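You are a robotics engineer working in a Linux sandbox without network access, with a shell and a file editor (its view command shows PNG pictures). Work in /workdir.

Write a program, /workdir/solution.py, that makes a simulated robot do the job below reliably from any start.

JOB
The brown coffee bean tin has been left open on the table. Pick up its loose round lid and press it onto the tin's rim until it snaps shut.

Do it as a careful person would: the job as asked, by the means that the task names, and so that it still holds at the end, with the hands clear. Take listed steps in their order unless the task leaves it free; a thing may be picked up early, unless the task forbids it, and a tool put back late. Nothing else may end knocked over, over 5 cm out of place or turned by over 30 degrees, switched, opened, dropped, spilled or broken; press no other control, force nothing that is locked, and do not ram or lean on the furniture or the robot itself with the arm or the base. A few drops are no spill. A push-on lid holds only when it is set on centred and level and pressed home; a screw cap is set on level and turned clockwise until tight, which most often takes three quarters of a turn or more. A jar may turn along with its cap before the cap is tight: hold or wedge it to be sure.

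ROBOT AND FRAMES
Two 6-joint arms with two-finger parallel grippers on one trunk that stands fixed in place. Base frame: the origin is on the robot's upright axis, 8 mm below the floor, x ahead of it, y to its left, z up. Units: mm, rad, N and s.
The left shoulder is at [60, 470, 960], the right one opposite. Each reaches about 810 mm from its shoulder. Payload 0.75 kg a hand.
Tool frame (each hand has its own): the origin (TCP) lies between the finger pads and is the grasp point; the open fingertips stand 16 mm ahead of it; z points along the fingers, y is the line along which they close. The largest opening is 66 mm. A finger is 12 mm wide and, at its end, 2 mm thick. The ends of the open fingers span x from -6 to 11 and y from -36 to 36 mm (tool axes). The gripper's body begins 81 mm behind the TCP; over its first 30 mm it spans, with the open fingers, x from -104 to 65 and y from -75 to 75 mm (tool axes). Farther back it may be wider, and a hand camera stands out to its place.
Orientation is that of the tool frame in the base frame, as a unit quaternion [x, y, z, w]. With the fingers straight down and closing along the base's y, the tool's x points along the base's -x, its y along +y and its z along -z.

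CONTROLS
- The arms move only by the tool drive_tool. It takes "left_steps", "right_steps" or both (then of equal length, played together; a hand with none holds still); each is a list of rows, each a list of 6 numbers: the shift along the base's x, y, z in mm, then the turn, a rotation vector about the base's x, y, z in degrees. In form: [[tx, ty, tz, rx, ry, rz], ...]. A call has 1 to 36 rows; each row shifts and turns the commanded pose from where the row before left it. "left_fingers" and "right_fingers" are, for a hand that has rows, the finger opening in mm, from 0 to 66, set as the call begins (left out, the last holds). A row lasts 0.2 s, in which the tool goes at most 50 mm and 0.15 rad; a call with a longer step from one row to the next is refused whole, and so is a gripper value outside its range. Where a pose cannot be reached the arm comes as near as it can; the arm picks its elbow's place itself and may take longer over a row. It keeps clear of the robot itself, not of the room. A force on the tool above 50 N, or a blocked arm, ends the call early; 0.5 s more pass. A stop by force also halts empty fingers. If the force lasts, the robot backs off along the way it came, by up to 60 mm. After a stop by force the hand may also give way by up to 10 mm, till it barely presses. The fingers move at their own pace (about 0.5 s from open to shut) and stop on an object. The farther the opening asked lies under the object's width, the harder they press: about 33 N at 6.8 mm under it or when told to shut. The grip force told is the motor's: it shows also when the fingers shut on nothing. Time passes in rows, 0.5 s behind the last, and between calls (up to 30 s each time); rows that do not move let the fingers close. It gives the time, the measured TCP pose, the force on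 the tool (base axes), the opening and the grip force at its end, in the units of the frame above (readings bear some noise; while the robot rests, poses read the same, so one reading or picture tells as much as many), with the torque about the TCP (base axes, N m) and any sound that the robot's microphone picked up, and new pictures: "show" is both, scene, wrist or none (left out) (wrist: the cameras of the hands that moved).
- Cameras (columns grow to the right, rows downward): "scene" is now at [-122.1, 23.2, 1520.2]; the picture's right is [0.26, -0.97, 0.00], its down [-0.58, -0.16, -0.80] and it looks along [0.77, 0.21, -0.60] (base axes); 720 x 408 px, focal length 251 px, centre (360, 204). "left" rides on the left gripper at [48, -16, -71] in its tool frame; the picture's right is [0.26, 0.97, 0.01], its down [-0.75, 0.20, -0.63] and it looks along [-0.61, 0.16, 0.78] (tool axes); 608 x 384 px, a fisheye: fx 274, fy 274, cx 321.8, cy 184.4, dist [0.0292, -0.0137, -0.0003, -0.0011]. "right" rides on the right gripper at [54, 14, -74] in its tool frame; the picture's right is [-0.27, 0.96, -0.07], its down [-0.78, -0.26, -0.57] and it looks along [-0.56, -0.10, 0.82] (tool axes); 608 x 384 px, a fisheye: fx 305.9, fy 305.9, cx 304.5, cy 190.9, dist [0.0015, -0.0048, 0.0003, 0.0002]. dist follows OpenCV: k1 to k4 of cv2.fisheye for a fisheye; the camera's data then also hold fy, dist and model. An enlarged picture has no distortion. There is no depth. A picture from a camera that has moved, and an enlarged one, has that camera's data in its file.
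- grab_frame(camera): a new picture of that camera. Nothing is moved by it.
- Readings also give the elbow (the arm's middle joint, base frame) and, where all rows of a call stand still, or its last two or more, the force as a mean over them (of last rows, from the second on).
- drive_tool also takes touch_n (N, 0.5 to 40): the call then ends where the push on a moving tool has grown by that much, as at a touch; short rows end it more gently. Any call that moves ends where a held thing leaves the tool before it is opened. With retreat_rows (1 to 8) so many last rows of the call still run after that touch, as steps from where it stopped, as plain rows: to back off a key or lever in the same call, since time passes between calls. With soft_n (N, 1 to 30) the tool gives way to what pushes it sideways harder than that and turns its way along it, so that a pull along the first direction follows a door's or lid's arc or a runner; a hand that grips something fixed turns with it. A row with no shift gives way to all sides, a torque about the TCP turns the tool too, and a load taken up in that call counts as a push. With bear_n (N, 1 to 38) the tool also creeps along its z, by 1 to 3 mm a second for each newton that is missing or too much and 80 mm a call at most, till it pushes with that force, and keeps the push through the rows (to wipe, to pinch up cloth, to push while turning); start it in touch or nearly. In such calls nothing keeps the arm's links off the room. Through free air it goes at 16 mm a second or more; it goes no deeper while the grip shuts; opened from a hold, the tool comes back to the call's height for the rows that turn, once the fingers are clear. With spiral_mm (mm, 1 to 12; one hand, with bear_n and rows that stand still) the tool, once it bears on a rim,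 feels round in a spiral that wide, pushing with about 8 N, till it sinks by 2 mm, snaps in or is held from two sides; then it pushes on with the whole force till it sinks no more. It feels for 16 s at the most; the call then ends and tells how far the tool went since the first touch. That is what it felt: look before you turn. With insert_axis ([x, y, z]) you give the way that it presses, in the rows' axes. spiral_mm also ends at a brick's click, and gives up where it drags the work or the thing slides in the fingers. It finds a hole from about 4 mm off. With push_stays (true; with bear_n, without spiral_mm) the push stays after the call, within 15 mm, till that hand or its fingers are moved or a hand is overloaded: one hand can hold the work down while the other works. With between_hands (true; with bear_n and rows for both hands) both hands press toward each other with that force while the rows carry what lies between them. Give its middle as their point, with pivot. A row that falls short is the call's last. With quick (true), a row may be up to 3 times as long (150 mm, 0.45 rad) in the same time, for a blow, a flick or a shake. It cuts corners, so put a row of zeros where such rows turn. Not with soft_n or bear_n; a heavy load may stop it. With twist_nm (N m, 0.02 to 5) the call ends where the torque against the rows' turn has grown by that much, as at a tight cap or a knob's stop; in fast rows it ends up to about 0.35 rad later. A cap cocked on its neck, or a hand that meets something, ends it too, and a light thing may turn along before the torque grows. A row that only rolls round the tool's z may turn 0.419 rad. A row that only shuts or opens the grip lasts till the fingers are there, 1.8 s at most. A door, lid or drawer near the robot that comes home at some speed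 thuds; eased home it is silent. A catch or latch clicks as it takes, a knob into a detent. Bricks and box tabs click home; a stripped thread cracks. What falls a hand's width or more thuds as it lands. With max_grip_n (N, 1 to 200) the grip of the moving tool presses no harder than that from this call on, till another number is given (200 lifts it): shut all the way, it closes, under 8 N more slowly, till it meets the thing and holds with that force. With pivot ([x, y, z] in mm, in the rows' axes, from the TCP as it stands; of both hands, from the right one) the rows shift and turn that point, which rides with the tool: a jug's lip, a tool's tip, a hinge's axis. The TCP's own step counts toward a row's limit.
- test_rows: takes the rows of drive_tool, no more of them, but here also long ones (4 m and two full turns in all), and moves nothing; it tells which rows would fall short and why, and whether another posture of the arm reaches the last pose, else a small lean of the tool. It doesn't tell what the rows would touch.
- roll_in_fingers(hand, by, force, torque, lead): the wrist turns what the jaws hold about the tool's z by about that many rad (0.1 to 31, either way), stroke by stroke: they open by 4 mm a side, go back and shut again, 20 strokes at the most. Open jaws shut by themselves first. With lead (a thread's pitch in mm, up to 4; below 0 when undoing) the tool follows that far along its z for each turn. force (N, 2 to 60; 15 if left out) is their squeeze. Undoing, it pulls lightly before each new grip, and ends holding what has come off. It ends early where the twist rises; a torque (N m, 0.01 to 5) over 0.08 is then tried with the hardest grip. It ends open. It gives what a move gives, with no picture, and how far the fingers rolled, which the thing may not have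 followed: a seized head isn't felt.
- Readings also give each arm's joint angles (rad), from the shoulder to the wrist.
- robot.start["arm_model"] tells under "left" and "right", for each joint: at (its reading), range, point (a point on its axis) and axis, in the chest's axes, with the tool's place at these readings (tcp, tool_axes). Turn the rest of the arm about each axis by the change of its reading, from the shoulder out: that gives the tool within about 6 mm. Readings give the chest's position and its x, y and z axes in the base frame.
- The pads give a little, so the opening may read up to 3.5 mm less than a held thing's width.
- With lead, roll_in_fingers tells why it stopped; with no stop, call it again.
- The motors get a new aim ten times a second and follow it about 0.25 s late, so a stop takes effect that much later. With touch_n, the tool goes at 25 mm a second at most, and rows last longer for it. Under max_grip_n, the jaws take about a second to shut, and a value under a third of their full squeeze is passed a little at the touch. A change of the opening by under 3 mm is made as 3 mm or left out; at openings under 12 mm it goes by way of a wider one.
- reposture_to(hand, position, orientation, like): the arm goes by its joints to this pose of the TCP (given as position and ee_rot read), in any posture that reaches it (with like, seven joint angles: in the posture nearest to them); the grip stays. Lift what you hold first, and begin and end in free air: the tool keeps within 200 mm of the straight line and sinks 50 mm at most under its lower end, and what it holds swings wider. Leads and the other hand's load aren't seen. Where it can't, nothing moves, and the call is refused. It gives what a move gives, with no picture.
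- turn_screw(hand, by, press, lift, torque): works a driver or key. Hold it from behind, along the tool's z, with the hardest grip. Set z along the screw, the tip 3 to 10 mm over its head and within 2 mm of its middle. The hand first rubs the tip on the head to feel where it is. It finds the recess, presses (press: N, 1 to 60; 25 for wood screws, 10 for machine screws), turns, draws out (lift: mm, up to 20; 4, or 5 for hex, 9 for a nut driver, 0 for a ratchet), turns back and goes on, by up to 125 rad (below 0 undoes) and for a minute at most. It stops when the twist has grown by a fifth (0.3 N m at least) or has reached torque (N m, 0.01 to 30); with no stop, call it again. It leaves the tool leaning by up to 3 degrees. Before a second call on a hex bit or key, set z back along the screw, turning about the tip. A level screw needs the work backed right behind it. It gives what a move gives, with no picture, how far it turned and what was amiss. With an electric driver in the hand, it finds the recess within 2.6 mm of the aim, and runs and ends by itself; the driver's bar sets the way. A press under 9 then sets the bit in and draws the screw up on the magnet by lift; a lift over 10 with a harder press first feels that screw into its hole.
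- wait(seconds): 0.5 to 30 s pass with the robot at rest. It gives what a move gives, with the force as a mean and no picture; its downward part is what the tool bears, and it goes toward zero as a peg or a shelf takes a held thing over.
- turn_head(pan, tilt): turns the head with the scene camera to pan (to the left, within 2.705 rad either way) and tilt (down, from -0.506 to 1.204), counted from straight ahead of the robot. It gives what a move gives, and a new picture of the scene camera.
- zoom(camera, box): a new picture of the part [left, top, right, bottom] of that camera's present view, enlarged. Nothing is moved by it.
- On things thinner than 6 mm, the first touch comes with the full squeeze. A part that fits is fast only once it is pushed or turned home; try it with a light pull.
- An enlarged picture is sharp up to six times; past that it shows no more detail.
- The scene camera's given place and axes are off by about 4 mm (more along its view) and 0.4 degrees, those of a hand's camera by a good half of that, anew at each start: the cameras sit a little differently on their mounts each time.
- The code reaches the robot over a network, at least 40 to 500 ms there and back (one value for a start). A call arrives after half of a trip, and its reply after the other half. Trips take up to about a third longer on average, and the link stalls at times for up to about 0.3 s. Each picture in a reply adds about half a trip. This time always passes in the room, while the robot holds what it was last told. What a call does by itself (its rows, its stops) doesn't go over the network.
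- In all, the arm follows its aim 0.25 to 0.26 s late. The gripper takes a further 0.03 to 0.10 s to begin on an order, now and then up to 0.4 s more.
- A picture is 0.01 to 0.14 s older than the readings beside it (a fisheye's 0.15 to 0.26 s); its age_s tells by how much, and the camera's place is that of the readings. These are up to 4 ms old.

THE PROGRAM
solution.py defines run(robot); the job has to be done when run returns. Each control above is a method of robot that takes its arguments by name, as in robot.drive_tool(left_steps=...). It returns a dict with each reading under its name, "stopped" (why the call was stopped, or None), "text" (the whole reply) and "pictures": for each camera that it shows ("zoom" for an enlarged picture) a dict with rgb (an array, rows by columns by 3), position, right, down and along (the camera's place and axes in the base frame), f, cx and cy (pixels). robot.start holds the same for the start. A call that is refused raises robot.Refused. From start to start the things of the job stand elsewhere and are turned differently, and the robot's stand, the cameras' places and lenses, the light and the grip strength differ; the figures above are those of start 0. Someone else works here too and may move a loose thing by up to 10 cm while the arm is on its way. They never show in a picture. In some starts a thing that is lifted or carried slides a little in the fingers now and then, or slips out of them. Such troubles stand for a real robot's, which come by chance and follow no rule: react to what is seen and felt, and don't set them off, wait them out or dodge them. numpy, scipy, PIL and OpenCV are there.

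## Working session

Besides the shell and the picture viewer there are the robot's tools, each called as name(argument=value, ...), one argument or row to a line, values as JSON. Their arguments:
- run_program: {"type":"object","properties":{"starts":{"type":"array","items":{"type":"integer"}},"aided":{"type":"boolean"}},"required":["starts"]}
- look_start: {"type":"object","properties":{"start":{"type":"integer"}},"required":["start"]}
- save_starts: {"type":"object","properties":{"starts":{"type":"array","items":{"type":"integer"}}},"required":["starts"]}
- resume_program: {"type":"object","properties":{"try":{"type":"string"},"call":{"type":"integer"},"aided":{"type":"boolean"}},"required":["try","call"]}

Start 0 reads:
time_s: 0.0
left_position: [339.4, 103.0, 1048.3]
left_ee_rot: [0.0, 1.0, 0.006, -0.004]
left_force: [-0.5, 0.2, 0.2]
left_ft_torque: [-0.01, 0.0, 0.0]
left_grip_width: 66.0
left_grip_force: 0.0
left_joint angles: [0.92, 0.375, 0.0, 1.093, 0.0, 1.689, 0.92]
left_elbow: [160.0, 337.9, 1216.8]
right_position: [316.6, -158.6, 1076.3]
right_ee_rot: [0.0, 1.0, -0.004, -0.004]
right_force: [0.0, 0.4, 0.2]
right_ft_torque: [0.0, 0.06, 0.02]
right_grip_width: 66.0
right_grip_force: 0.1
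right_joint angles: [0.881, 0.164, 0.0, 1.309, 0.002, 1.682, 0.88]
right_elbow: [127.9, -386.9, 1246.0]
chest position: [-0.1, -0.0, 960.0]
chest axes: [[1.0, -0.0004, 0.0], [0.0004, 1.0, 0.0], [0.0, 0.0, 1.0]]
head pan, tilt: [0.265, 0.644]
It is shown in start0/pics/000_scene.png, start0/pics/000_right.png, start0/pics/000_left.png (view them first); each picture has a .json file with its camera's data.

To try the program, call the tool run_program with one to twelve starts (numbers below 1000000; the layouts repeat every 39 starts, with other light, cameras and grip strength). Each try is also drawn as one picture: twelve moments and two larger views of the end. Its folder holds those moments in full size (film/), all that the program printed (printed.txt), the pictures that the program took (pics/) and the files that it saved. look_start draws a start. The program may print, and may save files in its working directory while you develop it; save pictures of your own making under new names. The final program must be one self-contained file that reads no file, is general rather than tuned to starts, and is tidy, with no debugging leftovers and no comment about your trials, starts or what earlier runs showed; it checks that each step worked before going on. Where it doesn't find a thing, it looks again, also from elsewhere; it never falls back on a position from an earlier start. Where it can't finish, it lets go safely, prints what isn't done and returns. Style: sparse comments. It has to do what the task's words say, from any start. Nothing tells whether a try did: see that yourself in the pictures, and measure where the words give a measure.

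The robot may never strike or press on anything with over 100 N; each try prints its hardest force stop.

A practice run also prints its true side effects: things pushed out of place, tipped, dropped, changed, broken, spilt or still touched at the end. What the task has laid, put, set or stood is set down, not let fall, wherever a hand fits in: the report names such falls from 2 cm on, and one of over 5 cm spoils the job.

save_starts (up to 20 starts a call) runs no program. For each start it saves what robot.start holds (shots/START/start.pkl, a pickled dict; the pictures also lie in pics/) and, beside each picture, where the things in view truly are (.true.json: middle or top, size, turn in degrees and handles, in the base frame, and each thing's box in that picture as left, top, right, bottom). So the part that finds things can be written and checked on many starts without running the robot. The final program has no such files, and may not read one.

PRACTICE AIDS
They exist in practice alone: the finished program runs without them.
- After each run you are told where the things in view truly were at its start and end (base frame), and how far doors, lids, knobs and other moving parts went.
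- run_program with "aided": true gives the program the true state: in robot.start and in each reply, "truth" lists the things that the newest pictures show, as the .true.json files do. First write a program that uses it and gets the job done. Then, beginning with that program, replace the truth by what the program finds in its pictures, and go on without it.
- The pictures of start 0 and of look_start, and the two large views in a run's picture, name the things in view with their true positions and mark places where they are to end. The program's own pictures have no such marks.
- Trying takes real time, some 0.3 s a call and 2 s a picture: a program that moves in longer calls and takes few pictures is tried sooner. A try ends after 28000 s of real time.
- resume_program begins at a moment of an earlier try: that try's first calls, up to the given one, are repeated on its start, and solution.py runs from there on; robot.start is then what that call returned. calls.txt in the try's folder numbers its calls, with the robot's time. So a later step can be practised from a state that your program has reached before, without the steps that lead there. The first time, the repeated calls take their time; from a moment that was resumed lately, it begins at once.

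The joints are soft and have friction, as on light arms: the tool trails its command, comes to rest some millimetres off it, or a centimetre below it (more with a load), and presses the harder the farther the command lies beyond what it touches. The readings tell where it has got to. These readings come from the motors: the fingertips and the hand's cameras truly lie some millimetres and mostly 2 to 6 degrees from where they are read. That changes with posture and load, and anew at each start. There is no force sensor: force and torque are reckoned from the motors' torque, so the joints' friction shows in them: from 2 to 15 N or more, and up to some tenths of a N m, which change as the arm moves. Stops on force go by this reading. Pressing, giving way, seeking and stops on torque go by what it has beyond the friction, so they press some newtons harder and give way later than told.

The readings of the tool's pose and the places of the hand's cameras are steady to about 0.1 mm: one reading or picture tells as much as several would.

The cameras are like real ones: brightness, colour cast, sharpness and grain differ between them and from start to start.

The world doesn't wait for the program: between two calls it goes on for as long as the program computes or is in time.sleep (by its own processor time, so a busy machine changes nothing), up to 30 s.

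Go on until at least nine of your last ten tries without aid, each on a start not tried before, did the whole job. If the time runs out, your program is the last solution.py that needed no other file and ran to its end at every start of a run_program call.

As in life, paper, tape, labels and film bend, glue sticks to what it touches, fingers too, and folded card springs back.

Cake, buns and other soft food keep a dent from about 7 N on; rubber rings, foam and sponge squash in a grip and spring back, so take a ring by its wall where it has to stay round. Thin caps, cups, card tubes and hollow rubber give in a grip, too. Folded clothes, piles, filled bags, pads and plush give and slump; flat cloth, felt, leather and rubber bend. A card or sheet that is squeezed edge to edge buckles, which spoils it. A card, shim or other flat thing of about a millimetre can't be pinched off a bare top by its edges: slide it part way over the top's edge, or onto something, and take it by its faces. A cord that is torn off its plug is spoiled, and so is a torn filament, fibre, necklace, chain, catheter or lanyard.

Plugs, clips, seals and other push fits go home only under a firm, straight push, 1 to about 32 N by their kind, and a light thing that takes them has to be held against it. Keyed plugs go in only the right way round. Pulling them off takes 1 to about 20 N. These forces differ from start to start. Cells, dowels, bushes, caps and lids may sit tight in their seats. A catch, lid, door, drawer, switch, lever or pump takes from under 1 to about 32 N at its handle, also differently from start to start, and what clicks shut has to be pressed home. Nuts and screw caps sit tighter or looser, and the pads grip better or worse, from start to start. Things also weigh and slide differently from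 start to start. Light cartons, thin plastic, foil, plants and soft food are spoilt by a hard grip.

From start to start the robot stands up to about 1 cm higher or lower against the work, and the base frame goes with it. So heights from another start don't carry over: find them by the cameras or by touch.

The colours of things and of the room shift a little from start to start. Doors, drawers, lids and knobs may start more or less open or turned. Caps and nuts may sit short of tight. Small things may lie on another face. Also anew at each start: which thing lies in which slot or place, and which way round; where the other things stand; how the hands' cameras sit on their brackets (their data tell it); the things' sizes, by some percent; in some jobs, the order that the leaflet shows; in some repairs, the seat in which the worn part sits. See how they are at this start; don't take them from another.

```bash
cd /workdir && ls -laR . | head -50 && cat start0/pics/*.json
```

```text
.:
total 16
drwxr-xr-x  4 agent agent 4096 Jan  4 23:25 .
drwxr-xr-x 22 root  root  4096 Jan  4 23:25 ..
drwxr-xr-x  2 agent agent 4096 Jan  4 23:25 pics
drwxr-xr-x  3 agent agent 4096 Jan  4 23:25 start0

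./pics:
total 8
drwxr-xr-x 2 agent agent 4096 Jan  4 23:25 .
drwxr-xr-x 4 agent agent 4096 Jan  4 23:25 ..

./start0:
total 12
drwxr-xr-x 3 agent agent 4096 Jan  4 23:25 .
drwxr-xr-x 4 agent agent 4096 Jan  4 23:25 ..
drwxr-xr-x 2 agent agent 4096 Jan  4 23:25 pics

./start0/pics:
total 1132
drwxr-xr-x 2 agent agent   4096 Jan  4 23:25 .
drwxr-xr-x 3 agent agent   4096 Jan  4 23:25 ..
-rw-r--r-- 1 agent agent    270 Jan  1  1970 000_left.json
-rw-r--r-- 1 agent agent 315500 Jan  1  1970 000_left.png
-rw-r--r-- 1 agent agent    274 Jan  1  1970 000_right.json
-rw-r--r-- 1 agent agent 310922 Jan  1  1970 000_right.png
-rw-r--r-- 1 agent agent    196 Jan  1  1970 000_scene.json
-rw-r--r-- 1 agent agent 504007 Jan  1  1970 000_scene.png
{"position": [291.8, 86.1, 1119.7], "right": [-0.2582, 0.966, 0.0086], "down": [0.757, 0.1969, 0.6231], "along": [0.6003, 0.1674, -0.782], "f": 274.0, "cx": 321.8, "cy": 184.4, "fy": 274.0, "dist": [0.0292, -0.0137, -0.0003, -0.0011], "model": "fisheye", "age_s": 0.217}{"position": [263.8, -143.9, 1150.7], "right": [0.2685, 0.9615, 0.0594], "down": [0.7864, -0.2544, 0.5629], "along": [0.5563, -0.1044, -0.8244], "f": 305.9, "cx": 304.5, "cy": 190.9, "fy": 305.9, "dist": [0.0015, -0.0048, 0.0003, 0.0002], "model": "fisheye", "age_s": 0.237}{"position": [-122.1, 23.2, 1520.2], "right": [0.2619, -0.9651, 0.0], "down": [-0.5799, -0.1574, -0.7994], "along": [0.7715, 0.2094, -0.6008], "f": 251.4, "cx": 360.0, "cy": 204.0, "age_s": 0.041}
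```

View /workdir/start0/pics/000_scene.png

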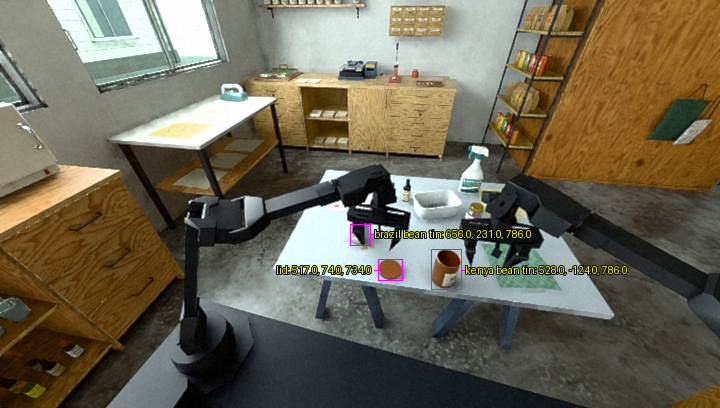

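View /workdir/start0/pics/000_right.png

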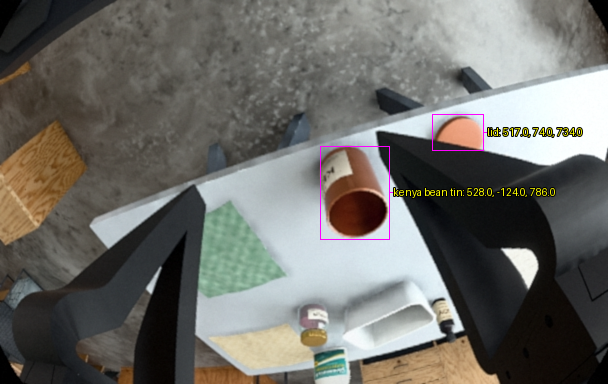

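View /workdir/start0/pics/000_left.png

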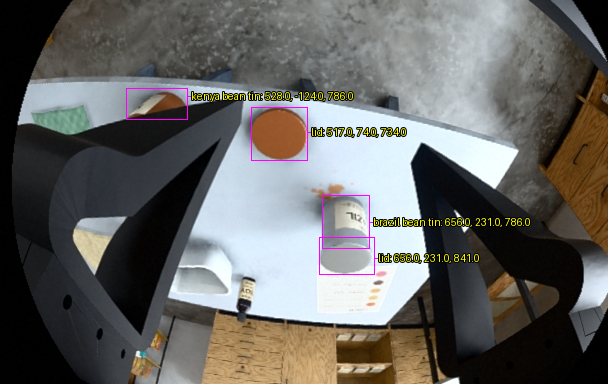

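save_starts(
  starts=[0,1,2,3,4,5,6,7,8,9,10,11,12,13,14,15,16,17,18,19],
)

```text
shots/0: start.pkl, pics/000_scene.true.json, pics/000_right.true.json, pics/000_left.true.json
shots/1: start.pkl, pics/000_scene.true.json, pics/000_right.true.json, pics/000_left.true.json
shots/2: start.pkl, pics/000_scene.true.json, pics/000_right.true.json, pics/000_left.true.json
shots/3: start.pkl, pics/000_scene.true.json, pics/000_right.true.json, pics/000_left.true.json
shots/4: start.pkl, pics/000_scene.true.json, pics/000_right.true.json, pics/000_left.true.json
shots/5: start.pkl, pics/000_scene.true.json, pics/000_right.true.json, pics/000_left.true.json
shots/6: start.pkl, pics/000_scene.true.json, pics/000_right.true.json, pics/000_left.true.json
shots/7: start.pkl, pics/000_scene.true.json, pics/000_right.true.json, pics/000_left.true.json
shots/8: start.pkl, pics/000_scene.true.json, pics/000_right.true.json, pics/000_left.true.json
shots/9: start.pkl, pics/000_scene.true.json, pics/000_right.true.json, pics/000_left.true.json
shots/10: start.pkl, pics/000_scene.true.json, pics/000_right.true.json, pics/000_left.true.json
shots/11: start.pkl, pics/000_scene.true.json, pics/000_right.true.json, pics/000_left.true.json
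shots/12: start.pkl, pics/000_scene.true.json, pics/000_right.true.json, pics/000_left.true.json
shots/13: start.pkl, pics/000_scene.true.json, pics/000_right.true.json, pics/000_left.true.json
shots/14: start.pkl, pics/000_scene.true.json, pics/000_right.true.json, pics/000_left.true.json
shots/15: start.pkl, pics/000_scene.true.json, pics/000_right.true.json, pics/000_left.true.json
shots/16: start.pkl, pics/000_scene.true.json, pics/000_right.true.json, pics/000_left.true.json
shots/17: start.pkl, pics/000_scene.true.json, pics/000_right.true.json, pics/000_left.true.json
shots/18: start.pkl, pics/000_scene.true.json, pics/000_right.true.json, pics/000_left.true.json
shots/19: start.pkl, pics/000_scene.true.json, pics/000_right.true.json, pics/000_left.true.json
```

```bash
cd /workdir && ls shots/0 shots/0/pics && cat shots/0/pics/*.true.json && python3 -c "
import pickle
d=pickle.load(open('shots/0/start.pkl','rb'))
for k,v in d.items():
    if k=='pictures':
        for c,p in v.items(): print(c,{a:(b if a!='rgb' else b.shape) for a,b in p.items()})
    else: print(k,repr(v))
"; nproc; python3 -V; python3 -c "import cv2,scipy,numpy;print(cv2.__version__,scipy.__version__,numpy.__version__)"
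```

```text
shots/0:
pics
start.pkl

shots/0/pics:
000_left.json
000_left.png
000_left.true.json
000_right.json
000_right.png
000_right.true.json
000_scene.json
000_scene.png
000_scene.true.json
{"time_s": 0.0, "things": [{"name": "kenya bean tin", "centre": [528.0, -124.0, 786.0], "size": [84.0, 84.0, 116.0], "yaw": -10.0, "tilt": 0, "foot_top_z": [728.0, 844.0], "box": [126, 88, 187, 119]}, {"name": "lid", "centre": [517.0, 74.0, 734.0], "size": [91.0, 91.0, 12.0], "yaw": -26.0, "tilt": 0, "foot_top_z": [728.0, 740.0], "box": [251, 107, 307, 160]}, {"name": "lid", "centre": [656.0, 231.0, 841.0], "size": [91.0, 91.0, 12.0], "yaw": -133.0, "tilt": 0, "foot_top_z": [835.0, 847.0], "box": [319, 237, 374, 274]}, {"name": "brazil bean tin", "centre": [656.0, 231.0, 786.0], "size": [84.0, 84.0, 116.0], "yaw": -133.0, "tilt": 0, "foot_top_z": [728.0, 844.0], "box": [322, 195, 369, 248]}]}{"time_s": 0.0, "things": [{"name": "kenya bean tin", "centre": [528.0, -124.0, 786.0], "size": [84.0, 84.0, 116.0], "yaw": -10.0, "tilt": 0, "foot_top_z": [728.0, 844.0], "box": [320, 146, 389, 239]}, {"name": "lid", "centre": [517.0, 74.0, 734.0], "size": [91.0, 91.0, 12.0], "yaw": -26.0, "tilt": 0, "foot_top_z": [728.0, 740.0], "box": [432, 114, 483, 150]}, {"name": "lid", "centre": [656.0, 231.0, 841.0], "size": [91.0, 91.0, 12.0], "yaw": -133.0, "tilt": 0, "foot_top_z": [835.0, 847.0]}, {"name": "brazil bean tin", "centre": [656.0, 231.0, 786.0], "size": [84.0, 84.0, 116.0], "yaw": -133.0, "tilt": 0, "foot_top_z": [728.0, 844.0]}]}{"time_s": 0.0, "things": [{"name": "kenya bean tin", "centre": [528.0, -124.0, 786.0], "size": [84.0, 84.0, 116.0], "yaw": -10.0, "tilt": 0, "foot_top_z": [728.0, 844.0], "box": [431, 249, 461, 289]}, {"name": "lid", "centre": [517.0, 74.0, 734.0], "size": [91.0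, 91.0, 12.0], "yaw": -26.0, "tilt": 0, "foot_top_z": [728.0, 740.0], "box": [378, 259, 402, 280]}, {"name": "lid", "centre": [656.0, 231.0, 841.0], "size": [91.0, 91.0, 12.0], "yaw": -133.0, "tilt": 0, "foot_top_z": [835.0, 847.0]}, {"name": "brazil bean tin", "centre": [656.0, 231.0, 786.0], "size": [84.0, 84.0, 116.0], "yaw": -133.0, "tilt": 0, "foot_top_z": [728.0, 844.0], "box": [350, 224, 370, 245]}]}stopped None
text 'time_s: 0.0\nleft_position: [339.4, 103.0, 1048.3]\nleft_ee_rot: [0.0, 1.0, 0.006, -0.004]\nleft_force: [-0.5, 0.2, 0.2]\nleft_ft_torque: [-0.01, 0.0, 0.0]\nleft_grip_width: 66.0\nleft_grip_force: 0.0\nleft_joint angles: [0.92, 0.375, 0.0, 1.093, 0.0, 1.689, 0.92]\nleft_elbow: [160.0, 337.9, 1216.8]\nright_position: [316.6, -158.6, 1076.3]\nright_ee_rot: [0.0, 1.0, -0.004, -0.004]\nright_force: [0.0, 0.4, 0.2]\nright_ft_torque: [0.0, 0.06, 0.02]\nright_grip_width: 66.0\nright_grip_force: 0.1\nright_joint angles: [0.881, 0.164, 0.0, 1.309, 0.002, 1.682, 0.88]\nright_elbow: [127.9, -386.9, 1246.0]\nchest position: [-0.1, -0.0, 960.0]\nchest axes: [[1.0, -0.0004, 0.0], [0.0004, 1.0, 0.0], [0.0, 0.0, 1.0]]\nhead pan, tilt: [0.265, 0.644]'
time_s 0.0
left_position [339.4, 103.0, 1048.3]
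left_ee_rot [0.0, 1.0, 0.006, -0.004]
left_force [-0.5, 0.2, 0.2]
left_ft_torque [-0.01, 0.0, 0.0]
left_grip_width 66.0
left_grip_force 0.0
left_joint angles [0.92, 0.375, 0.0, 1.093, 0.0, 1.689, 0.92]
left_elbow [160.0, 337.9, 1216.8]
right_position [316.6, -158.6, 1076.3]
right_ee_rot [0.0, 1.0, -0.004, -0.004]
right_force [0.0, 0.4, 0.2]
right_ft_torque [0.0, 0.06, 0.02]
right_grip_width 66.0
right_grip_force 0.1
right_joint angles [0.881, 0.164, 0.0, 1.309, 0.002, 1.682, 0.88]
right_elbow [127.9, -386.9, 1246.0]
chest position [-0.1, -0.0, 960.0]
chest axes [[1.0, -0.0004, 0.0], [0.0004, 1.0, 0.0], [0.0, 0.0, 1.0]]
head pan, tilt [0.265, 0.644]
scene {'position': array([-122.1,   23.2, 1520.2]), 'right': array([ 0.2619, -0.9651,  0.    ]), 'down': array([-0.5799, -0.1574, -0.7994]), 'along': array([ 0.7715,  0.2094, -0.6008]), 'f': 251.4, 'cx': 360.0, 'cy': 204.0, 'age_s': 0.041, 'rgb': (408, 720, 3)}
right {'position': array([ 263.8, -143.9, 1150.7]), 'right': array([0.2685, 0.9615, 0.0594]), 'down': array([ 0.7864, -0.2544,  0.5629]), 'along': array([ 0.5563, -0.1044, -0.8244]), 'f': 305.9, 'cx': 304.5, 'cy': 190.9, 'fy': 305.9, 'dist': array([ 0.0015, -0.0048,  0.0003,  0.0002]), 'model': 'fisheye', 'age_s': 0.237, 'rgb': (384, 608, 3)}
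left {'position': array([ 291.8,   86.1, 1119.7]), 'right': array([-0.2582,  0.966 ,  0.0086]), 'down': array([0.757 , 0.1969, 0.6231]), 'along': array([ 0.6003,  0.1674, -0.782 ]), 'f': 274.0, 'cx': 321.8, 'cy': 184.4, 'fy': 274.0, 'dist': array([ 0.0292, -0.0137, -0.0003, -0.0011]), 'model': 'fisheye', 'age_s': 0.217, 'rgb': (384, 608, 3)}
arm_model {'left': {'at': [0.91996, 0.37594, 0.0, 1.09223, 0.00035, 1.68878, 0.91944], 'range': [[-3.05433, 3.05433], [-1.81514, 1.22173], [0.0, 0.0], [0.03491, 3.10669], [-3.05433, 3.05433], [-1.8326, 2.19911], [-3.05433, 3.05433]], 'point': [[60.0, 470.0, -48.0], [60.0, 470.0, 0.0], [60.0, 470.0, 0.0], [160.3, 338.3, 257.2], [280.8, 180.0, 277.7], [341.1, 100.9, 287.9], [340.1, 102.2, 183.2]], 'axis': [[0.0, 0.0, -1.0], [0.7956, 0.6059, 0.0], [0.0, 0.0, 0.0], [0.7956, 0.6059, 0.0], [-0.6027, 0.7914, -0.1024], [0.7956, 0.6059, -0.0003], [0.0095, -0.012, 0.9999]], 'slides': [False, False, False, False, False, False, False], 'tcp': [339.3, 103.3, 88.2], 'tool_axes': [[-1.0, -0.0003, 0.0087], [-0.0002, 0.9999, 0.012], [-0.0087, 0.012, -0.9999]]}, 'right': {'at': [0.88087, 0.16354, 0.0, 1.3083, 0.0014, 1.68197, 0.87912], 'range': [[-3.05433, 3.05433], [-1.81514, 1.22173], [0.0, 0.0], [0.03491, 3.10669], [-3.05433, 3.05433], [-1.8326, 2.19911], [-3.05433, 3.05433]], 'point': [[60.0, -470.0, -48.1], [60.0, -470.0, 0.0], [60.0, -470.0, 0.0], [128.5, -387.0, 286.3], [255.1, -233.5, 306.1], [318.5, -156.8, 316.0], [317.6, -157.6, 211.3]], 'axis': [[0.0, 0.0, 1.0], [-0.7713, 0.6365, 0.0], [0.0, 0.0, 0.0], [-0.7713, 0.6365, 0.0], [0.6333, 0.7675, 0.099], [-0.7714, 0.6363, 0.0014], [-0.0087, -0.0083, -0.9999]], 'slides': [False, False, False, False, False, False, False], 'tcp': [316.8, -158.4, 116.3], 'tool_axes': [[-1.0, -0.0011, 0.008], [-0.0012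, 1.0, -0.0083], [-0.0079, -0.0083, -0.9999]]}}
2
Python 3.13.15
4.12.0 1.16.1 2.3.5
```

save_starts(
  starts=[20,21,22,23,24,25,26,27],
)

```text
shots/20: start.pkl, pics/000_scene.true.json, pics/000_right.true.json, pics/000_left.true.json
shots/21: start.pkl, pics/000_scene.true.json, pics/000_right.true.json, pics/000_left.true.json
shots/22: start.pkl, pics/000_scene.true.json, pics/000_right.true.json, pics/000_left.true.json
shots/23: start.pkl, pics/000_scene.true.json, pics/000_right.true.json, pics/000_left.true.json
shots/24: start.pkl, pics/000_scene.true.json, pics/000_right.true.json, pics/000_left.true.json
shots/25: start.pkl, pics/000_scene.true.json, pics/000_right.true.json, pics/000_left.true.json
shots/26: start.pkl, pics/000_scene.true.json, pics/000_right.true.json, pics/000_left.true.json
shots/27: start.pkl, pics/000_scene.true.json, pics/000_right.true.json, pics/000_left.true.json
```

```bash
cd /workdir && python3 -c "
import pickle,json
for s in range(20):
    d=pickle.load(open(f'shots/{s}/start.pkl','rb'))
    t=json.load(open(f'shots/{s}/pics/000_scene.true.json'))
    print(s,d['left_position'],d['right_position'],d['head pan, tilt'],d['chest position'])
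    for x in t['things']: print('    ',x['name'],x['centre'],x['size'],x['tilt'],x['foot_top_z'],x.get('box'),[k for k in x if k not in('name','centre','size','yaw','tilt','foot_top_z','box')])
"
python3 -c "
import pickle,numpy as np,cv2
for k in range(3):
    ims=[]
    for s in range(k*6,k*6+6):
        d=pickle.load(open(f'/workdir/shots/{s}/start.pkl','rb'))
        ims.append(d['pictures']['scene']['rgb'])
    im=np.vstack([np.hstack(ims[i:i+2]) for i in (0,2,4)])
    cv2.imwrite(f'/workdir/pics/m{k}.png',im[...,::-1])
"
```

```text
0 [339.4, 103.0, 1048.3] [316.6, -158.6, 1076.3] [0.265, 0.644] [-0.1, -0.0, 960.0]
     kenya bean tin [528.0, -124.0, 786.0] [84.0, 84.0, 116.0] 0 [728.0, 844.0] [431, 249, 461, 289] []
     lid [517.0, 74.0, 734.0] [91.0, 91.0, 12.0] 0 [728.0, 740.0] [378, 259, 402, 280] []
     lid [656.0, 231.0, 841.0] [91.0, 91.0, 12.0] 0 [835.0, 847.0] None []
     brazil bean tin [656.0, 231.0, 786.0] [84.0, 84.0, 116.0] 0 [728.0, 844.0] [350, 224, 370, 245] []
1 [288.8, -8.3, 935.2] [412.7, -431.0, 975.7] [-0.738, 0.991] [-0.0, 0.2, 960.2]
     kenya bean tin [552.0, -267.0, 773.0] [84.0, 84.0, 116.0] 0 [715.0, 831.0] [264, 141, 294, 178] []
     lid [438.0, -21.0, 721.0] [91.0, 91.0, 12.0] 0 [715.0, 727.0] [227, 212, 255, 236] []Traceback (most recent call last):
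  File "<string>", line 7, in <module>
    for x in t['things']: print('    ',x['name'],x['centre'],x['size'],x['tilt'],x['foot_top_z'],x.get('box'),[k for k in x if k not in('name','centre','size','yaw','tilt','foot_top_z','box')])
                                                             ~^^^^^^^^
KeyError: 'size'
```

```bash
cd /workdir && python3 -c "
import pickle,json
for s in range(28):
    d=pickle.load(open(f'shots/{s}/start.pkl','rb'))
    t=json.load(open(f'shots/{s}/pics/000_scene.true.json'))
    print(s,d['left_position'],d['right_position'],d['head pan, tilt'],d['arm_model']['left']['point'][1],d['pictures']['scene']['position'],d['pictures']['scene']['f'])
    print('     ',' | '.join(f\"{x['name'][:6]} {x.get('centre')} {x.get('size')} {x.get('tilt')} {'V' if x.get('box') else '-'}\".replace('.0','') for x in t['things']))
"; cat shots/1/pics/000_scene.true.json
```

```text
0 [339.4, 103.0, 1048.3] [316.6, -158.6, 1076.3] [0.265, 0.644] [60.0, 470.0, 0.0] [-122.1   23.2 1520.2] 251.4
      kenya  [528, -124, 786] [84, 84, 116] 0 V | lid [517, 74, 734] [91, 91, 12] 0 V | lid [656, 231, 841] [91, 91, 12] 0 - | brazil [656, 231, 786] [84, 84, 116] 0 V
1 [288.8, -8.3, 935.2] [412.7, -431.0, 975.7] [-0.738, 0.991] [60.0, 470.0, 0.0] [-154.6  -47.6 1492.2] 250.1
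      kenya  [552, -267, 773] [84, 84, 116] 0 V | lid [438, -21, 721] [91, 91, 12] 0 V | table  [556, -513, 716] None None V | lid [659, 193, 828] [91, 91, 12] 0 V
2 [355.2, 14.5, 1025.0] [451.8, -353.6, 1045.1] [-0.621, 0.607] [60.0, 470.0, 0.0] [-134.5  -52.  1523.5] 248.2
      kenya  [504, -212, 787] [84, 84, 116] 0 V | lid [491, -17, 735] [91, 91, 12] 0 V | table  [531, -522, 730] None None V | lid [729, 161, 842] [91, 91, 12] 0 -
3 [350.3, 54.9, 1008.2] [374.0, -318.2, 984.3] [0.202, 0.85] [60.0, 470.0, 0.0] [-129.7   16.  1502.9] 309.8
      kenya  [474, -205, 778] [84, 84, 116] 0 V | lid [502, -32, 726] [91, 91, 12] 0 V | table  [540, -541, 720] None None V | lid [669, 194, 833] [91, 91, 12] 0 V | brazil [669, 194, 778] [84, 84, 116] 0 V
4 [286.1, 46.7, 1053.3] [340.1, -358.9, 1053.0] [-0.086, 0.761] [60.0, 470.0, 0.0] [-124.    -7.1 1510.1] 317.4
      kenya  [442, -218, 777] [84, 84, 116] 0 V | lid [433, -19, 725] [91, 91, 12] 0 V | table  [554, -503, 720] None None V | lid [628, 216, 832] [91, 91, 12] 0 V
5 [342.6, 90.4, 1029.9] [308.0, -175.1, 1058.9] [-0.319, 0.972] [60.0, 470.0, 0.0] [-138.6  -22.6 1493.7] 271.7
      kenya  [558, -135, 776] [84, 84, 116] 0 V | lid [430, 80, 724] [91, 91, 12] 0 V | lid [657, 311, 831] [91, 91, 12] 0 V
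6 [350.4, 47.3, 1013.8] [447.3, -300.9, 1013.7] [-0.031, 0.73] [60.0, 470.0, 0.0] [-122.3   -2.6 1512.9] 305.0
      kenya  [567, -196, 780] [84, 84, 116] 0 V | lid [444, 11, 728] [91, 91, 12] 0 V | lid [628, 220, 835] [91, 91, 12] 0 V | table  [563, -499, 723] None None V | brazil [628, 220, 780] [84, 84, 116] 0 V | lid [815, -389, 806] [61, 61, 15] 0 V | cutler [792, -208, 761] [205, 130, 78] 0 V
7 [353.9, -6.5, 966.0] [318.7, -314.9, 1053.1] [-0.272, 0.812] [60.0, 470.0, 0.0] [-129.1  -21.8 1506. ] 297.9
      kenya  [475, -265, 773] [84, 84, 116] 0 V | lid [507, 35, 721] [91, 91, 12] 0 V | lid [671, 92, 828] [91, 91, 12] 0 - | brazil [671, 92, 773] [84, 84, 116] 0 V
8 [287.5, 38.8, 1042.3] [435.6, -345.5, 1060.2] [-0.278, 0.562] [60.0, 470.0, 0.0] [-119.9  -24.9 1527.5] 250.5
      kenya  [622, -239, 781] [84, 84, 116] 0 V | lid [526, 61, 729] [91, 91, 12] 0 V | table  [666, -425, 724] None None V
9 [346.6, 73.6, 1019.2] [433.8, -280.2, 990.8] [-0.077, 0.627] [60.0, 470.0, 0.0] [-118.7   -6.9 1521.8] 246.5
      kenya  [650, -208, 785] [84, 84, 116] 0 V | lid [512, 31, 733] [91, 91, 12] 0 V | table  [597, -484, 727] None None V | lid [690, 127, 840] [91, 91, 12] 0 - | brazil [690, 127, 785] [84, 84, 116] 0 V
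10 [353.0, 29.2, 973.8] [370.8, -332.3, 1014.6] [0.271, 0.771] [60.0, 470.0, 0.0] [-127.2   22.1 1509.3] 254.6
      kenya  [556, -215, 776] [84, 84, 116] 0 V | lid [517, 34, 724] [91, 91, 12] 0 V | lid [661, 206, 831] [91, 91, 12] 0 V | brazil [661, 206, 776] [84, 84, 116] 0 V | table  [646, -451, 718] None None V
11 [344.9, 78.5, 1016.6] [453.7, -334.9, 1024.0] [-0.443, 0.815] [60.0, 470.0, 0.0] [-134.1  -34.7 1505.8] 303.6
      kenya  [542, -214, 781] [84, 84, 116] 0 V | lid [482, 98, 729] [91, 91, 12] 0 V | table  [586, -404, 724] None None V | lid [632, 231, 836] [91, 91, 12] 0 V | brazil [632, 231, 781] [84, 84, 116] 0 V
12 [407.3, 285.9, 1027.5] [284.5, -55.4, 1020.9] [0.019, 0.916] [60.0, 470.0, 0.0] [-1.3170e+02  1.4000e+00  1.4977e+03] 318.9
      kenya  [474, 45, 770] [84, 84, 116] 0 V | table  [307, -272, 713] None None V | lid [596, 135, 718] [91, 91, 12] 0 V
13 [346.1, 73.4, 997.0] [396.5, -236.8, 1042.6] [0.23, 0.717] [60.0, 470.0, 0.0] [-124.1   19.5 1513.9] 268.0
      kenya  [594, -124, 778] [84, 84, 116] 0 V | lid [419, 139, 833] [91, 91, 12] 0 V | brazil [419, 139, 778] [84, 84, 116] 0 V | lid [477, -61, 726] [91, 91, 12] 0 V
14 [347.5, 65.2, 968.0] [311.2, -169.6, 1054.7] [-0.408, 0.864] [60.0, 470.0, 0.0] [-135.1  -31.  1501.9] 337.1
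      kenya  [606, -144, 774] [84, 84, 116] 0 V | lid [536, 44, 722] [91, 91, 12] 0 V | lid [616, 256, 830] [91, 91, 12] 0 V | brazil [616, 256, 774] [84, 84, 116] 0 V
15 [306.3, 178.6, 1070.1] [347.0, -67.6, 977.3] [0.473, 1.04] [60.0, 470.0, 0.0] [-146.8   30.9 1489. ] 290.3
      kenya  [455, 48, 780] [84, 84, 116] 0 V | lid [557, 87, 728] [91, 91, 12] 0 V | table  [252, -316, 722] None None V
16 [346.9, 72.2, 1029.7] [313.0, -166.2, 1041.9] [0.232, 0.969] [60.0, 470.0, 0.0] [-136.6   16.6 1494. ] 334.1
      kenya  [582, -98, 784] [84, 84, 116] 0 V | lid [461, 212, 839] [91, 91, 12] 0 V | brazil [461, 212, 784] [84, 84, 116] 0 V | lid [462, 16, 732] [91, 91, 12] 0 V
17 [287.1, 45.3, 1071.0] [314.2, -163.6, 1059.9] [-0.044, 0.735] [60.0, 470.0, 0.0] [-122.6   -3.5 1512.3] 249.4
      kenya  [573, -174, 788] [84, 84, 116] 0 V | lid [529, 69, 736] [91, 91, 12] 0 V
18 [341.1, 96.7, 999.2] [360.1, -212.8, 983.5] [0.157, 0.871] [60.0, 470.0, 0.0] [-130.1   12.2 1501.3] 324.8
      kenya  [630, -111, 773] [84, 84, 116] 0 V | lid [484, 75, 721] [91, 91, 12] 0 V | lid [633, 218, 829] [91, 91, 12] 0 - | brazil [633, 218, 773] [84, 84, 116] 0 V | table  [627, -410, 716] None None V
19 [348.2, 63.8, 991.7] [352.3, -226.1, 1039.3] [-0.059, 0.778] [60.0, 470.0, 0.0] [-124.6   -4.9 1508.8] 317.7
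      kenya  [599, -203, 769] [84, 84, 116] 0 V | lid [497, 35, 717] [91, 91, 12] 0 V | lid [684, 242, 825] [91, 91, 12] 0 V | brazil [684, 242, 769] [84, 84, 116] 0 V
20 [289.5, 19.9, 1039.8] [406.0, -276.4, 983.8] [0.115, 0.873] [60.0, 470.0, 0.0] [-129.7    9.  1501.3] 330.2
      kenya  [640, -204, 780] [84, 84, 116] 0 V | lid [439, 152, 836] [91, 91, 12] 0 V | brazil [439, 152, 780] [84, 84, 116] 0 V | lid [533, -63, 728] [91, 91, 12] 0 V
21 [348.1, 68.2, 1038.1] [356.8, -217.7, 1032.6] [0.175, 0.651] [60.0, 470.0, 0.0] [-120.6   15.3 1519.5] 309.3
      kenya  [692, -197, 781] [84, 84, 116] 0 V | lid [544, 40, 729] [91, 91, 12] 0 V | lid [694, 145, 837] [91, 91, 12] 0 - | brazil [694, 145, 781] [84, 84, 116] 0 V
22 [384.8, 164.0, 967.2] [353.8, -223.9, 1045.2] [-0.145, 0.754] [60.0, 470.0, 0.0] [-124.3  -12.1 1510.8] 250.7
      kenya  [554, -95, 781] [84, 84, 116] 0 V | lid [467, 222, 837] [91, 91, 12] 0 V | brazil [467, 222, 781] [84, 84, 116] 0 V | lid [420, 70, 729] [91, 91, 12] 0 V
23 [340.7, 97.6, 988.9] [352.2, -225.5, 1052.3] [0.159, 0.689] [60.0, 470.0, 0.0] [-121.8   13.6 1516.2] 272.5
      kenya  [568, -130, 774] [84, 84, 116] 0 V | lid [485, -25, 722] [91, 91, 12] 0 V | lid [642, 271, 830] [91, 91, 12] 0 V | brazil [642, 271, 774] [84, 84, 116] 0 V
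24 [341.6, 92.8, 976.4] [376.8, -180.7, 1005.0] [0.229, 0.695] [60.0, 470.0, 0.0] [-123.2   19.6 1515.8] 260.8
      kenya  [591, -144, 774] [84, 84, 116] 0 V | lid [535, 47, 722] [91, 91, 12] 0 V | lid [682, 172, 829] [91, 91, 12] 0 V | brazil [682, 172, 774] [84, 84, 116] 0 -
25 [280.1, 75.0, 1064.3] [357.2, -217.7, 1006.0] [0.098, 0.756] [60.0, 470.0, 0.0] [-123.9    8.1 1510.5] 278.9
      kenya  [544, -80, 777] [84, 84, 116] 0 V | lid [539, 49, 725] [91, 91, 12] 0 V
26 [336.2, 112.3, 1018.8] [409.7, -291.6, 997.7] [0.166, 0.712] [60.0, 470.0, 0.0] [-122.8   14.  1514.3] 308.9
      kenya  [606, -142, 777] [84, 84, 116] 0 V | lid [545, 31, 725] [91, 91, 12] 0 V | lid [665, 149, 832] [91, 91, 12] 0 - | brazil [665, 149, 777] [84, 84, 116] 0 V | table  [692, -463, 720] None None V
27 [337.8, 107.1, 1032.0] [292.0, -750.6, 1042.3] [0.047, 0.855] [60.0, 470.0, 0.0] [-128.4    3.7 1502.6] 335.6
      kenya  [589, -182, 787] [84, 84, 116] 0 V | lid [499, 144, 735] [91, 91, 12] 0 V | lid [644, 254, 843] [91, 91, 12] 0 V | brazil [644, 254, 787] [84, 84, 116] 0 V
{"time_s": 0.0, "things": [{"name": "kenya bean tin", "centre": [552.0, -267.0, 773.0], "size": [84.0, 84.0, 116.0], "yaw": -158.0, "tilt": 0, "foot_top_z": [715.0, 831.0], "box": [264, 141, 294, 178]}, {"name": "lid", "centre": [438.0, -21.0, 721.0], "size": [91.0, 91.0, 12.0], "yaw": -136.0, "tilt": 0, "foot_top_z": [715.0, 727.0], "box": [227, 212, 255, 236]}, {"name": "table wiping cloth", "centre": [556.0, -513.0, 716.0], "corners": [[677.0, -604.0, 716.0], [646.0, -388.0, 716.0], [428.0, -419.0, 716.0], [459.0, -634.0, 716.0]], "top_z": 716.0, "own_corners": [[428.0, -419.0, 716.0], [459.0, -634.0, 716.0], [677.0, -604.0, 716.0], [646.0, -388.0, 716.0]], "lies_open": 1.0, "box": [296, 119, 366, 168]}, {"name":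 "lid", "centre": [659.0, 193.0, 828.0], "size": [91.0, 91.0, 12.0], "yaw": -72.0, "tilt": 0, "foot_top_z": [822.0, 834.0], "box": [116, 191, 130, 206]}]}
```

View /workdir/pics/m0.png

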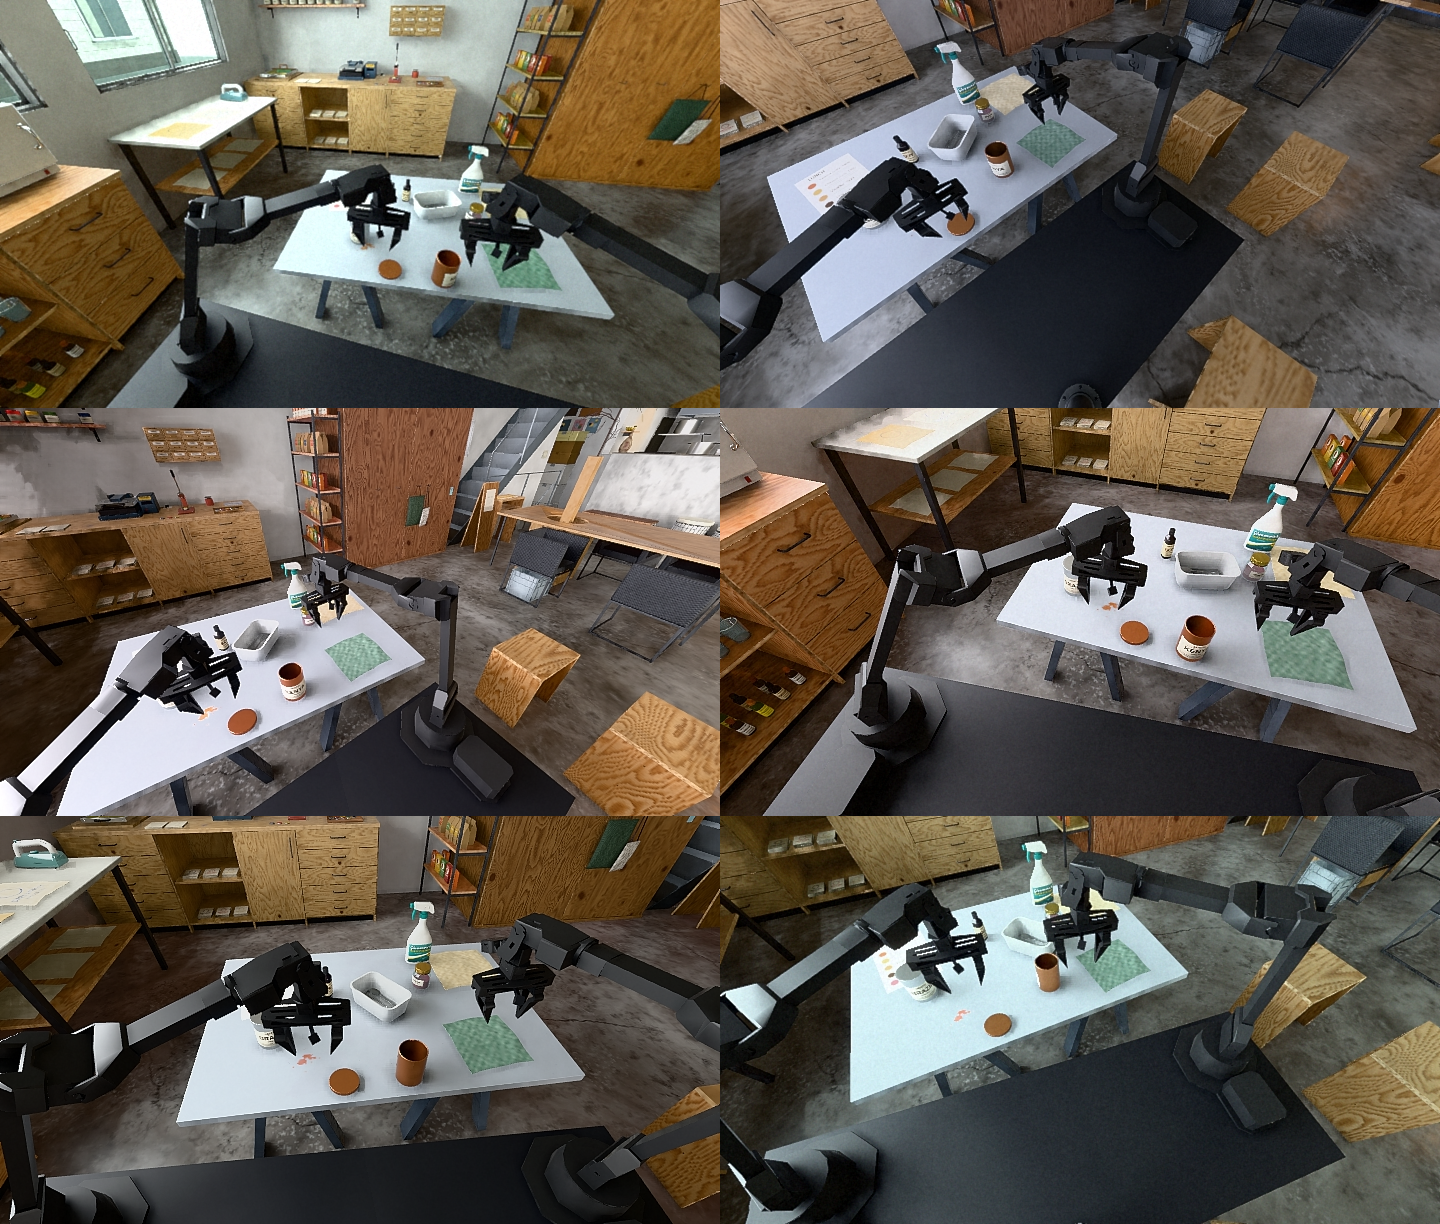

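View /workdir/pics/m1.png

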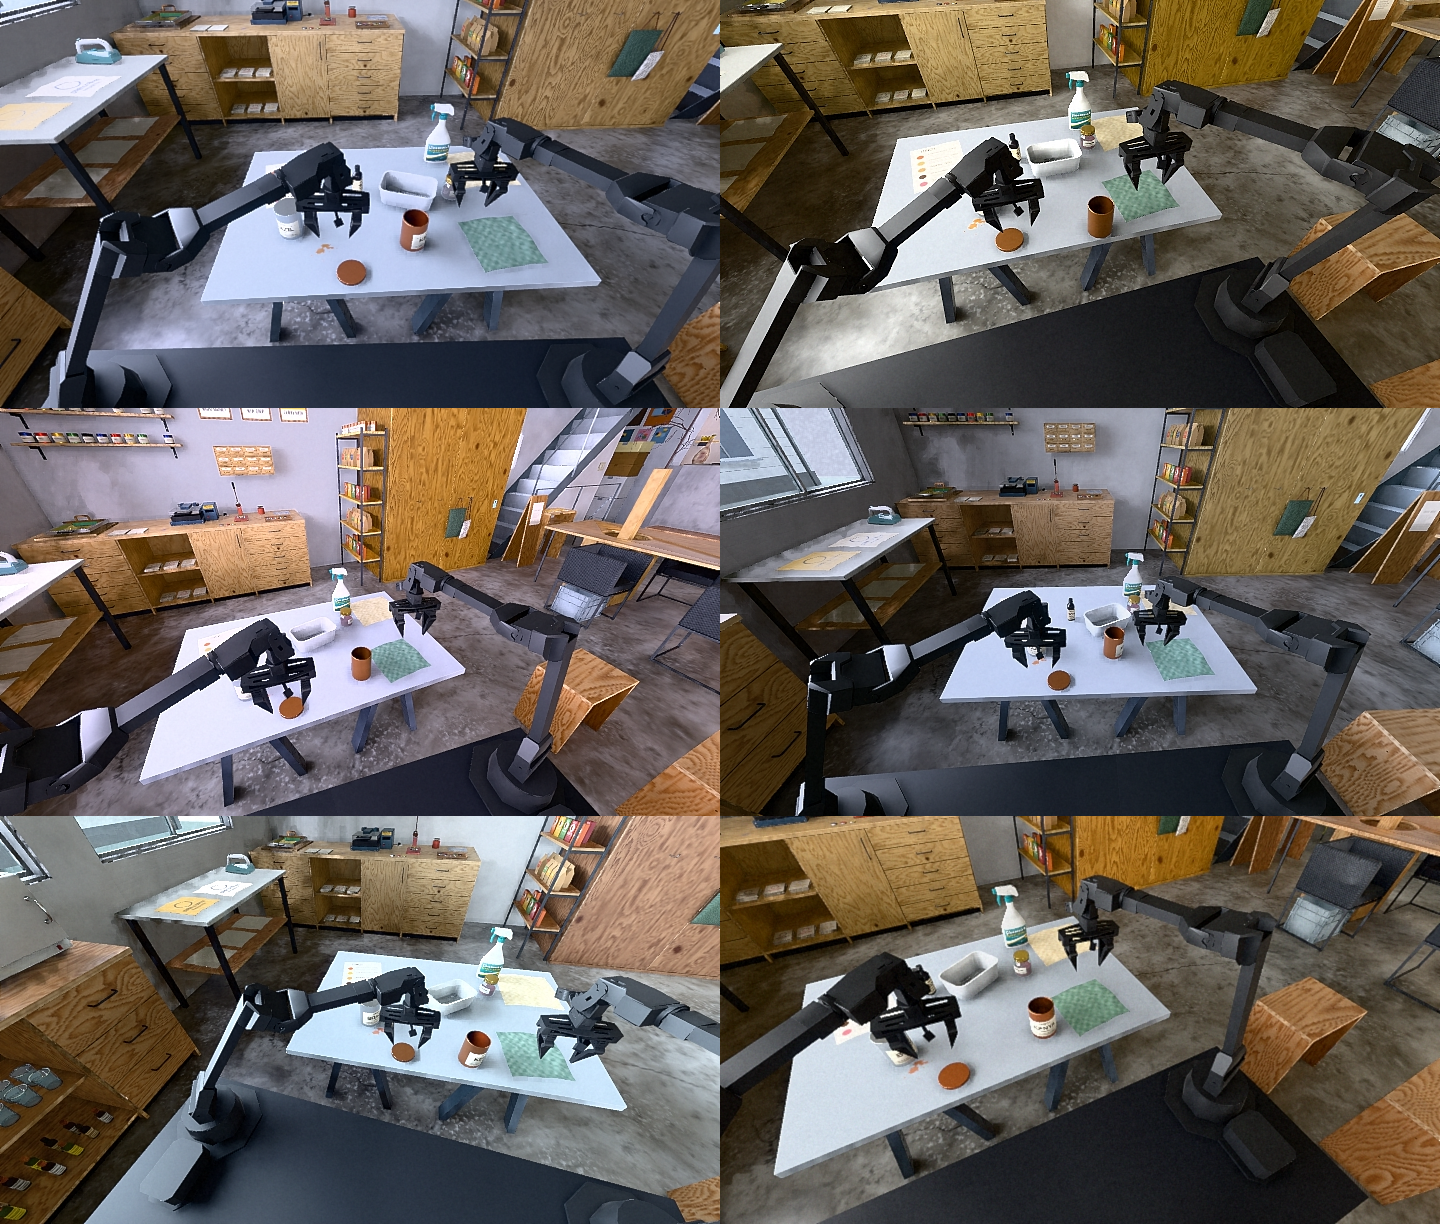

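View /workdir/pics/m2.png

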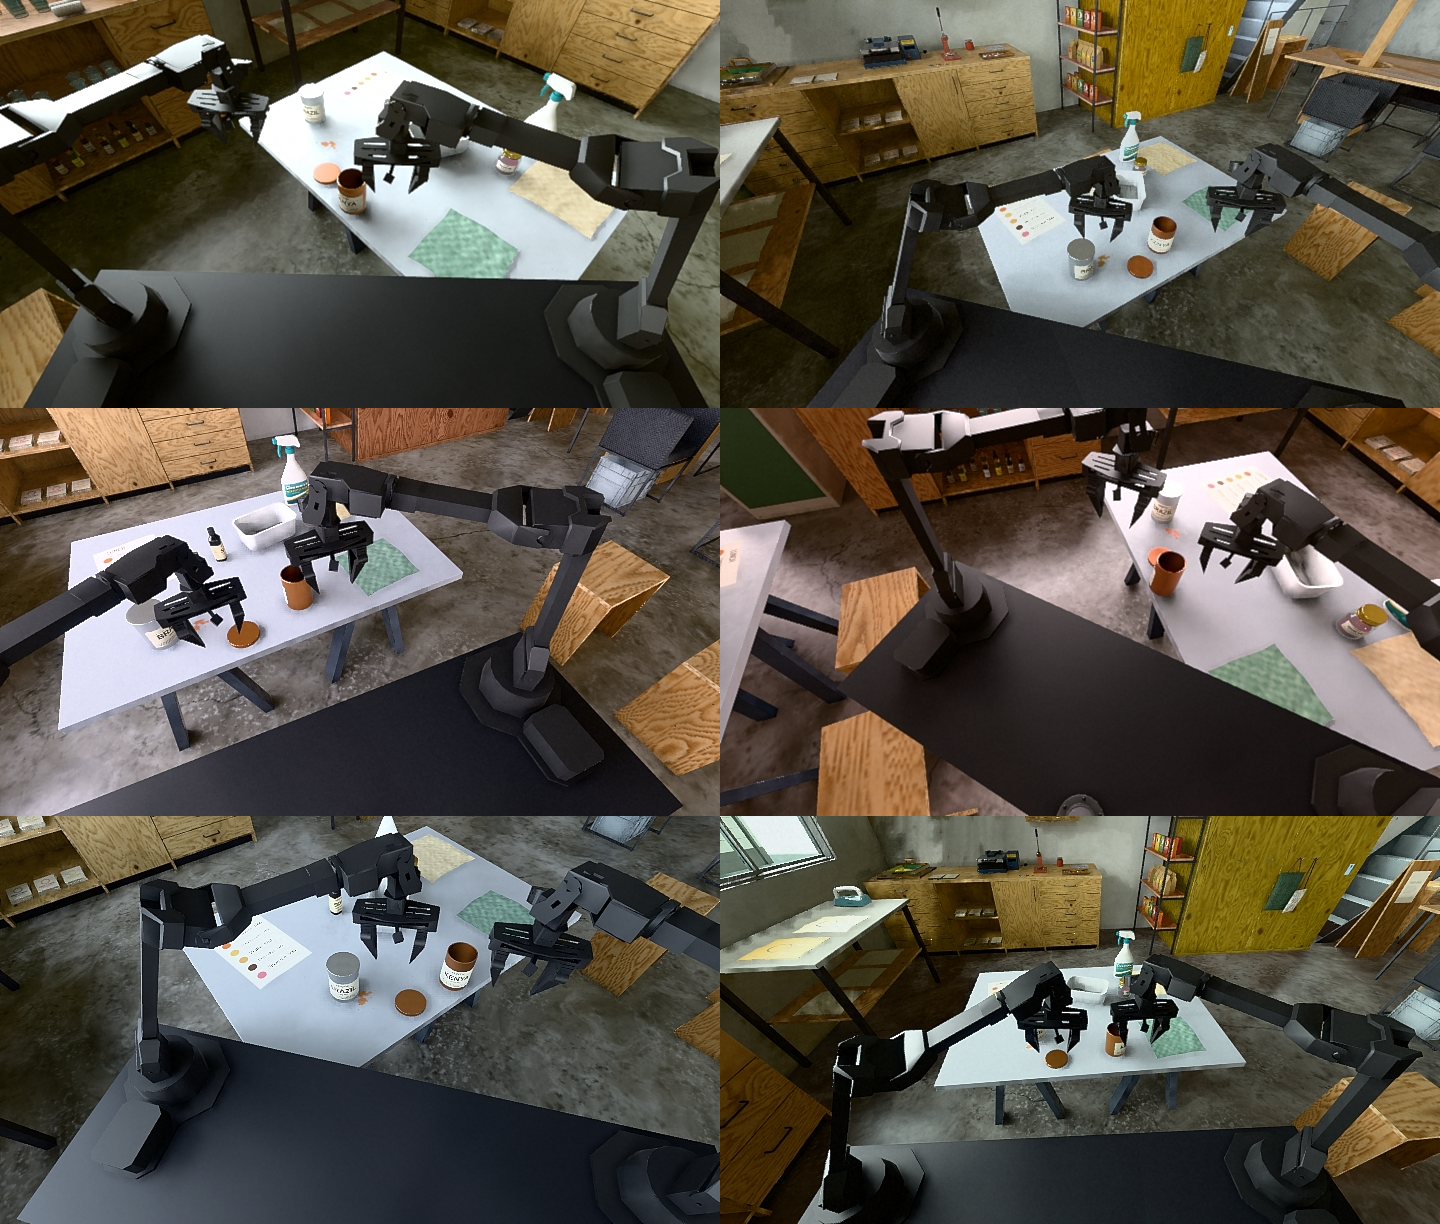

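save_starts(
  starts=[28,29,30,31,32,33,34,35,36,37,38],
)

```text
shots/28: start.pkl, pics/000_scene.true.json, pics/000_right.true.json, pics/000_left.true.json
shots/29: start.pkl, pics/000_scene.true.json, pics/000_right.true.json, pics/000_left.true.json
shots/30: start.pkl, pics/000_scene.true.json, pics/000_right.true.json, pics/000_left.true.json
shots/31: start.pkl, pics/000_scene.true.json, pics/000_right.true.json, pics/000_left.true.json
shots/32: start.pkl, pics/000_scene.true.json, pics/000_right.true.json, pics/000_left.true.json
shots/33: start.pkl, pics/000_scene.true.json, pics/000_right.true.json, pics/000_left.true.json
shots/34: start.pkl, pics/000_scene.true.json, pics/000_right.true.json, pics/000_left.true.json
shots/35: start.pkl, pics/000_scene.true.json, pics/000_right.true.json, pics/000_left.true.json
shots/36: start.pkl, pics/000_scene.true.json, pics/000_right.true.json, pics/000_left.true.json
shots/37: start.pkl, pics/000_scene.true.json, pics/000_right.true.json, pics/000_left.true.json
shots/38: start.pkl, pics/000_scene.true.json, pics/000_right.true.json, pics/000_left.true.json
```

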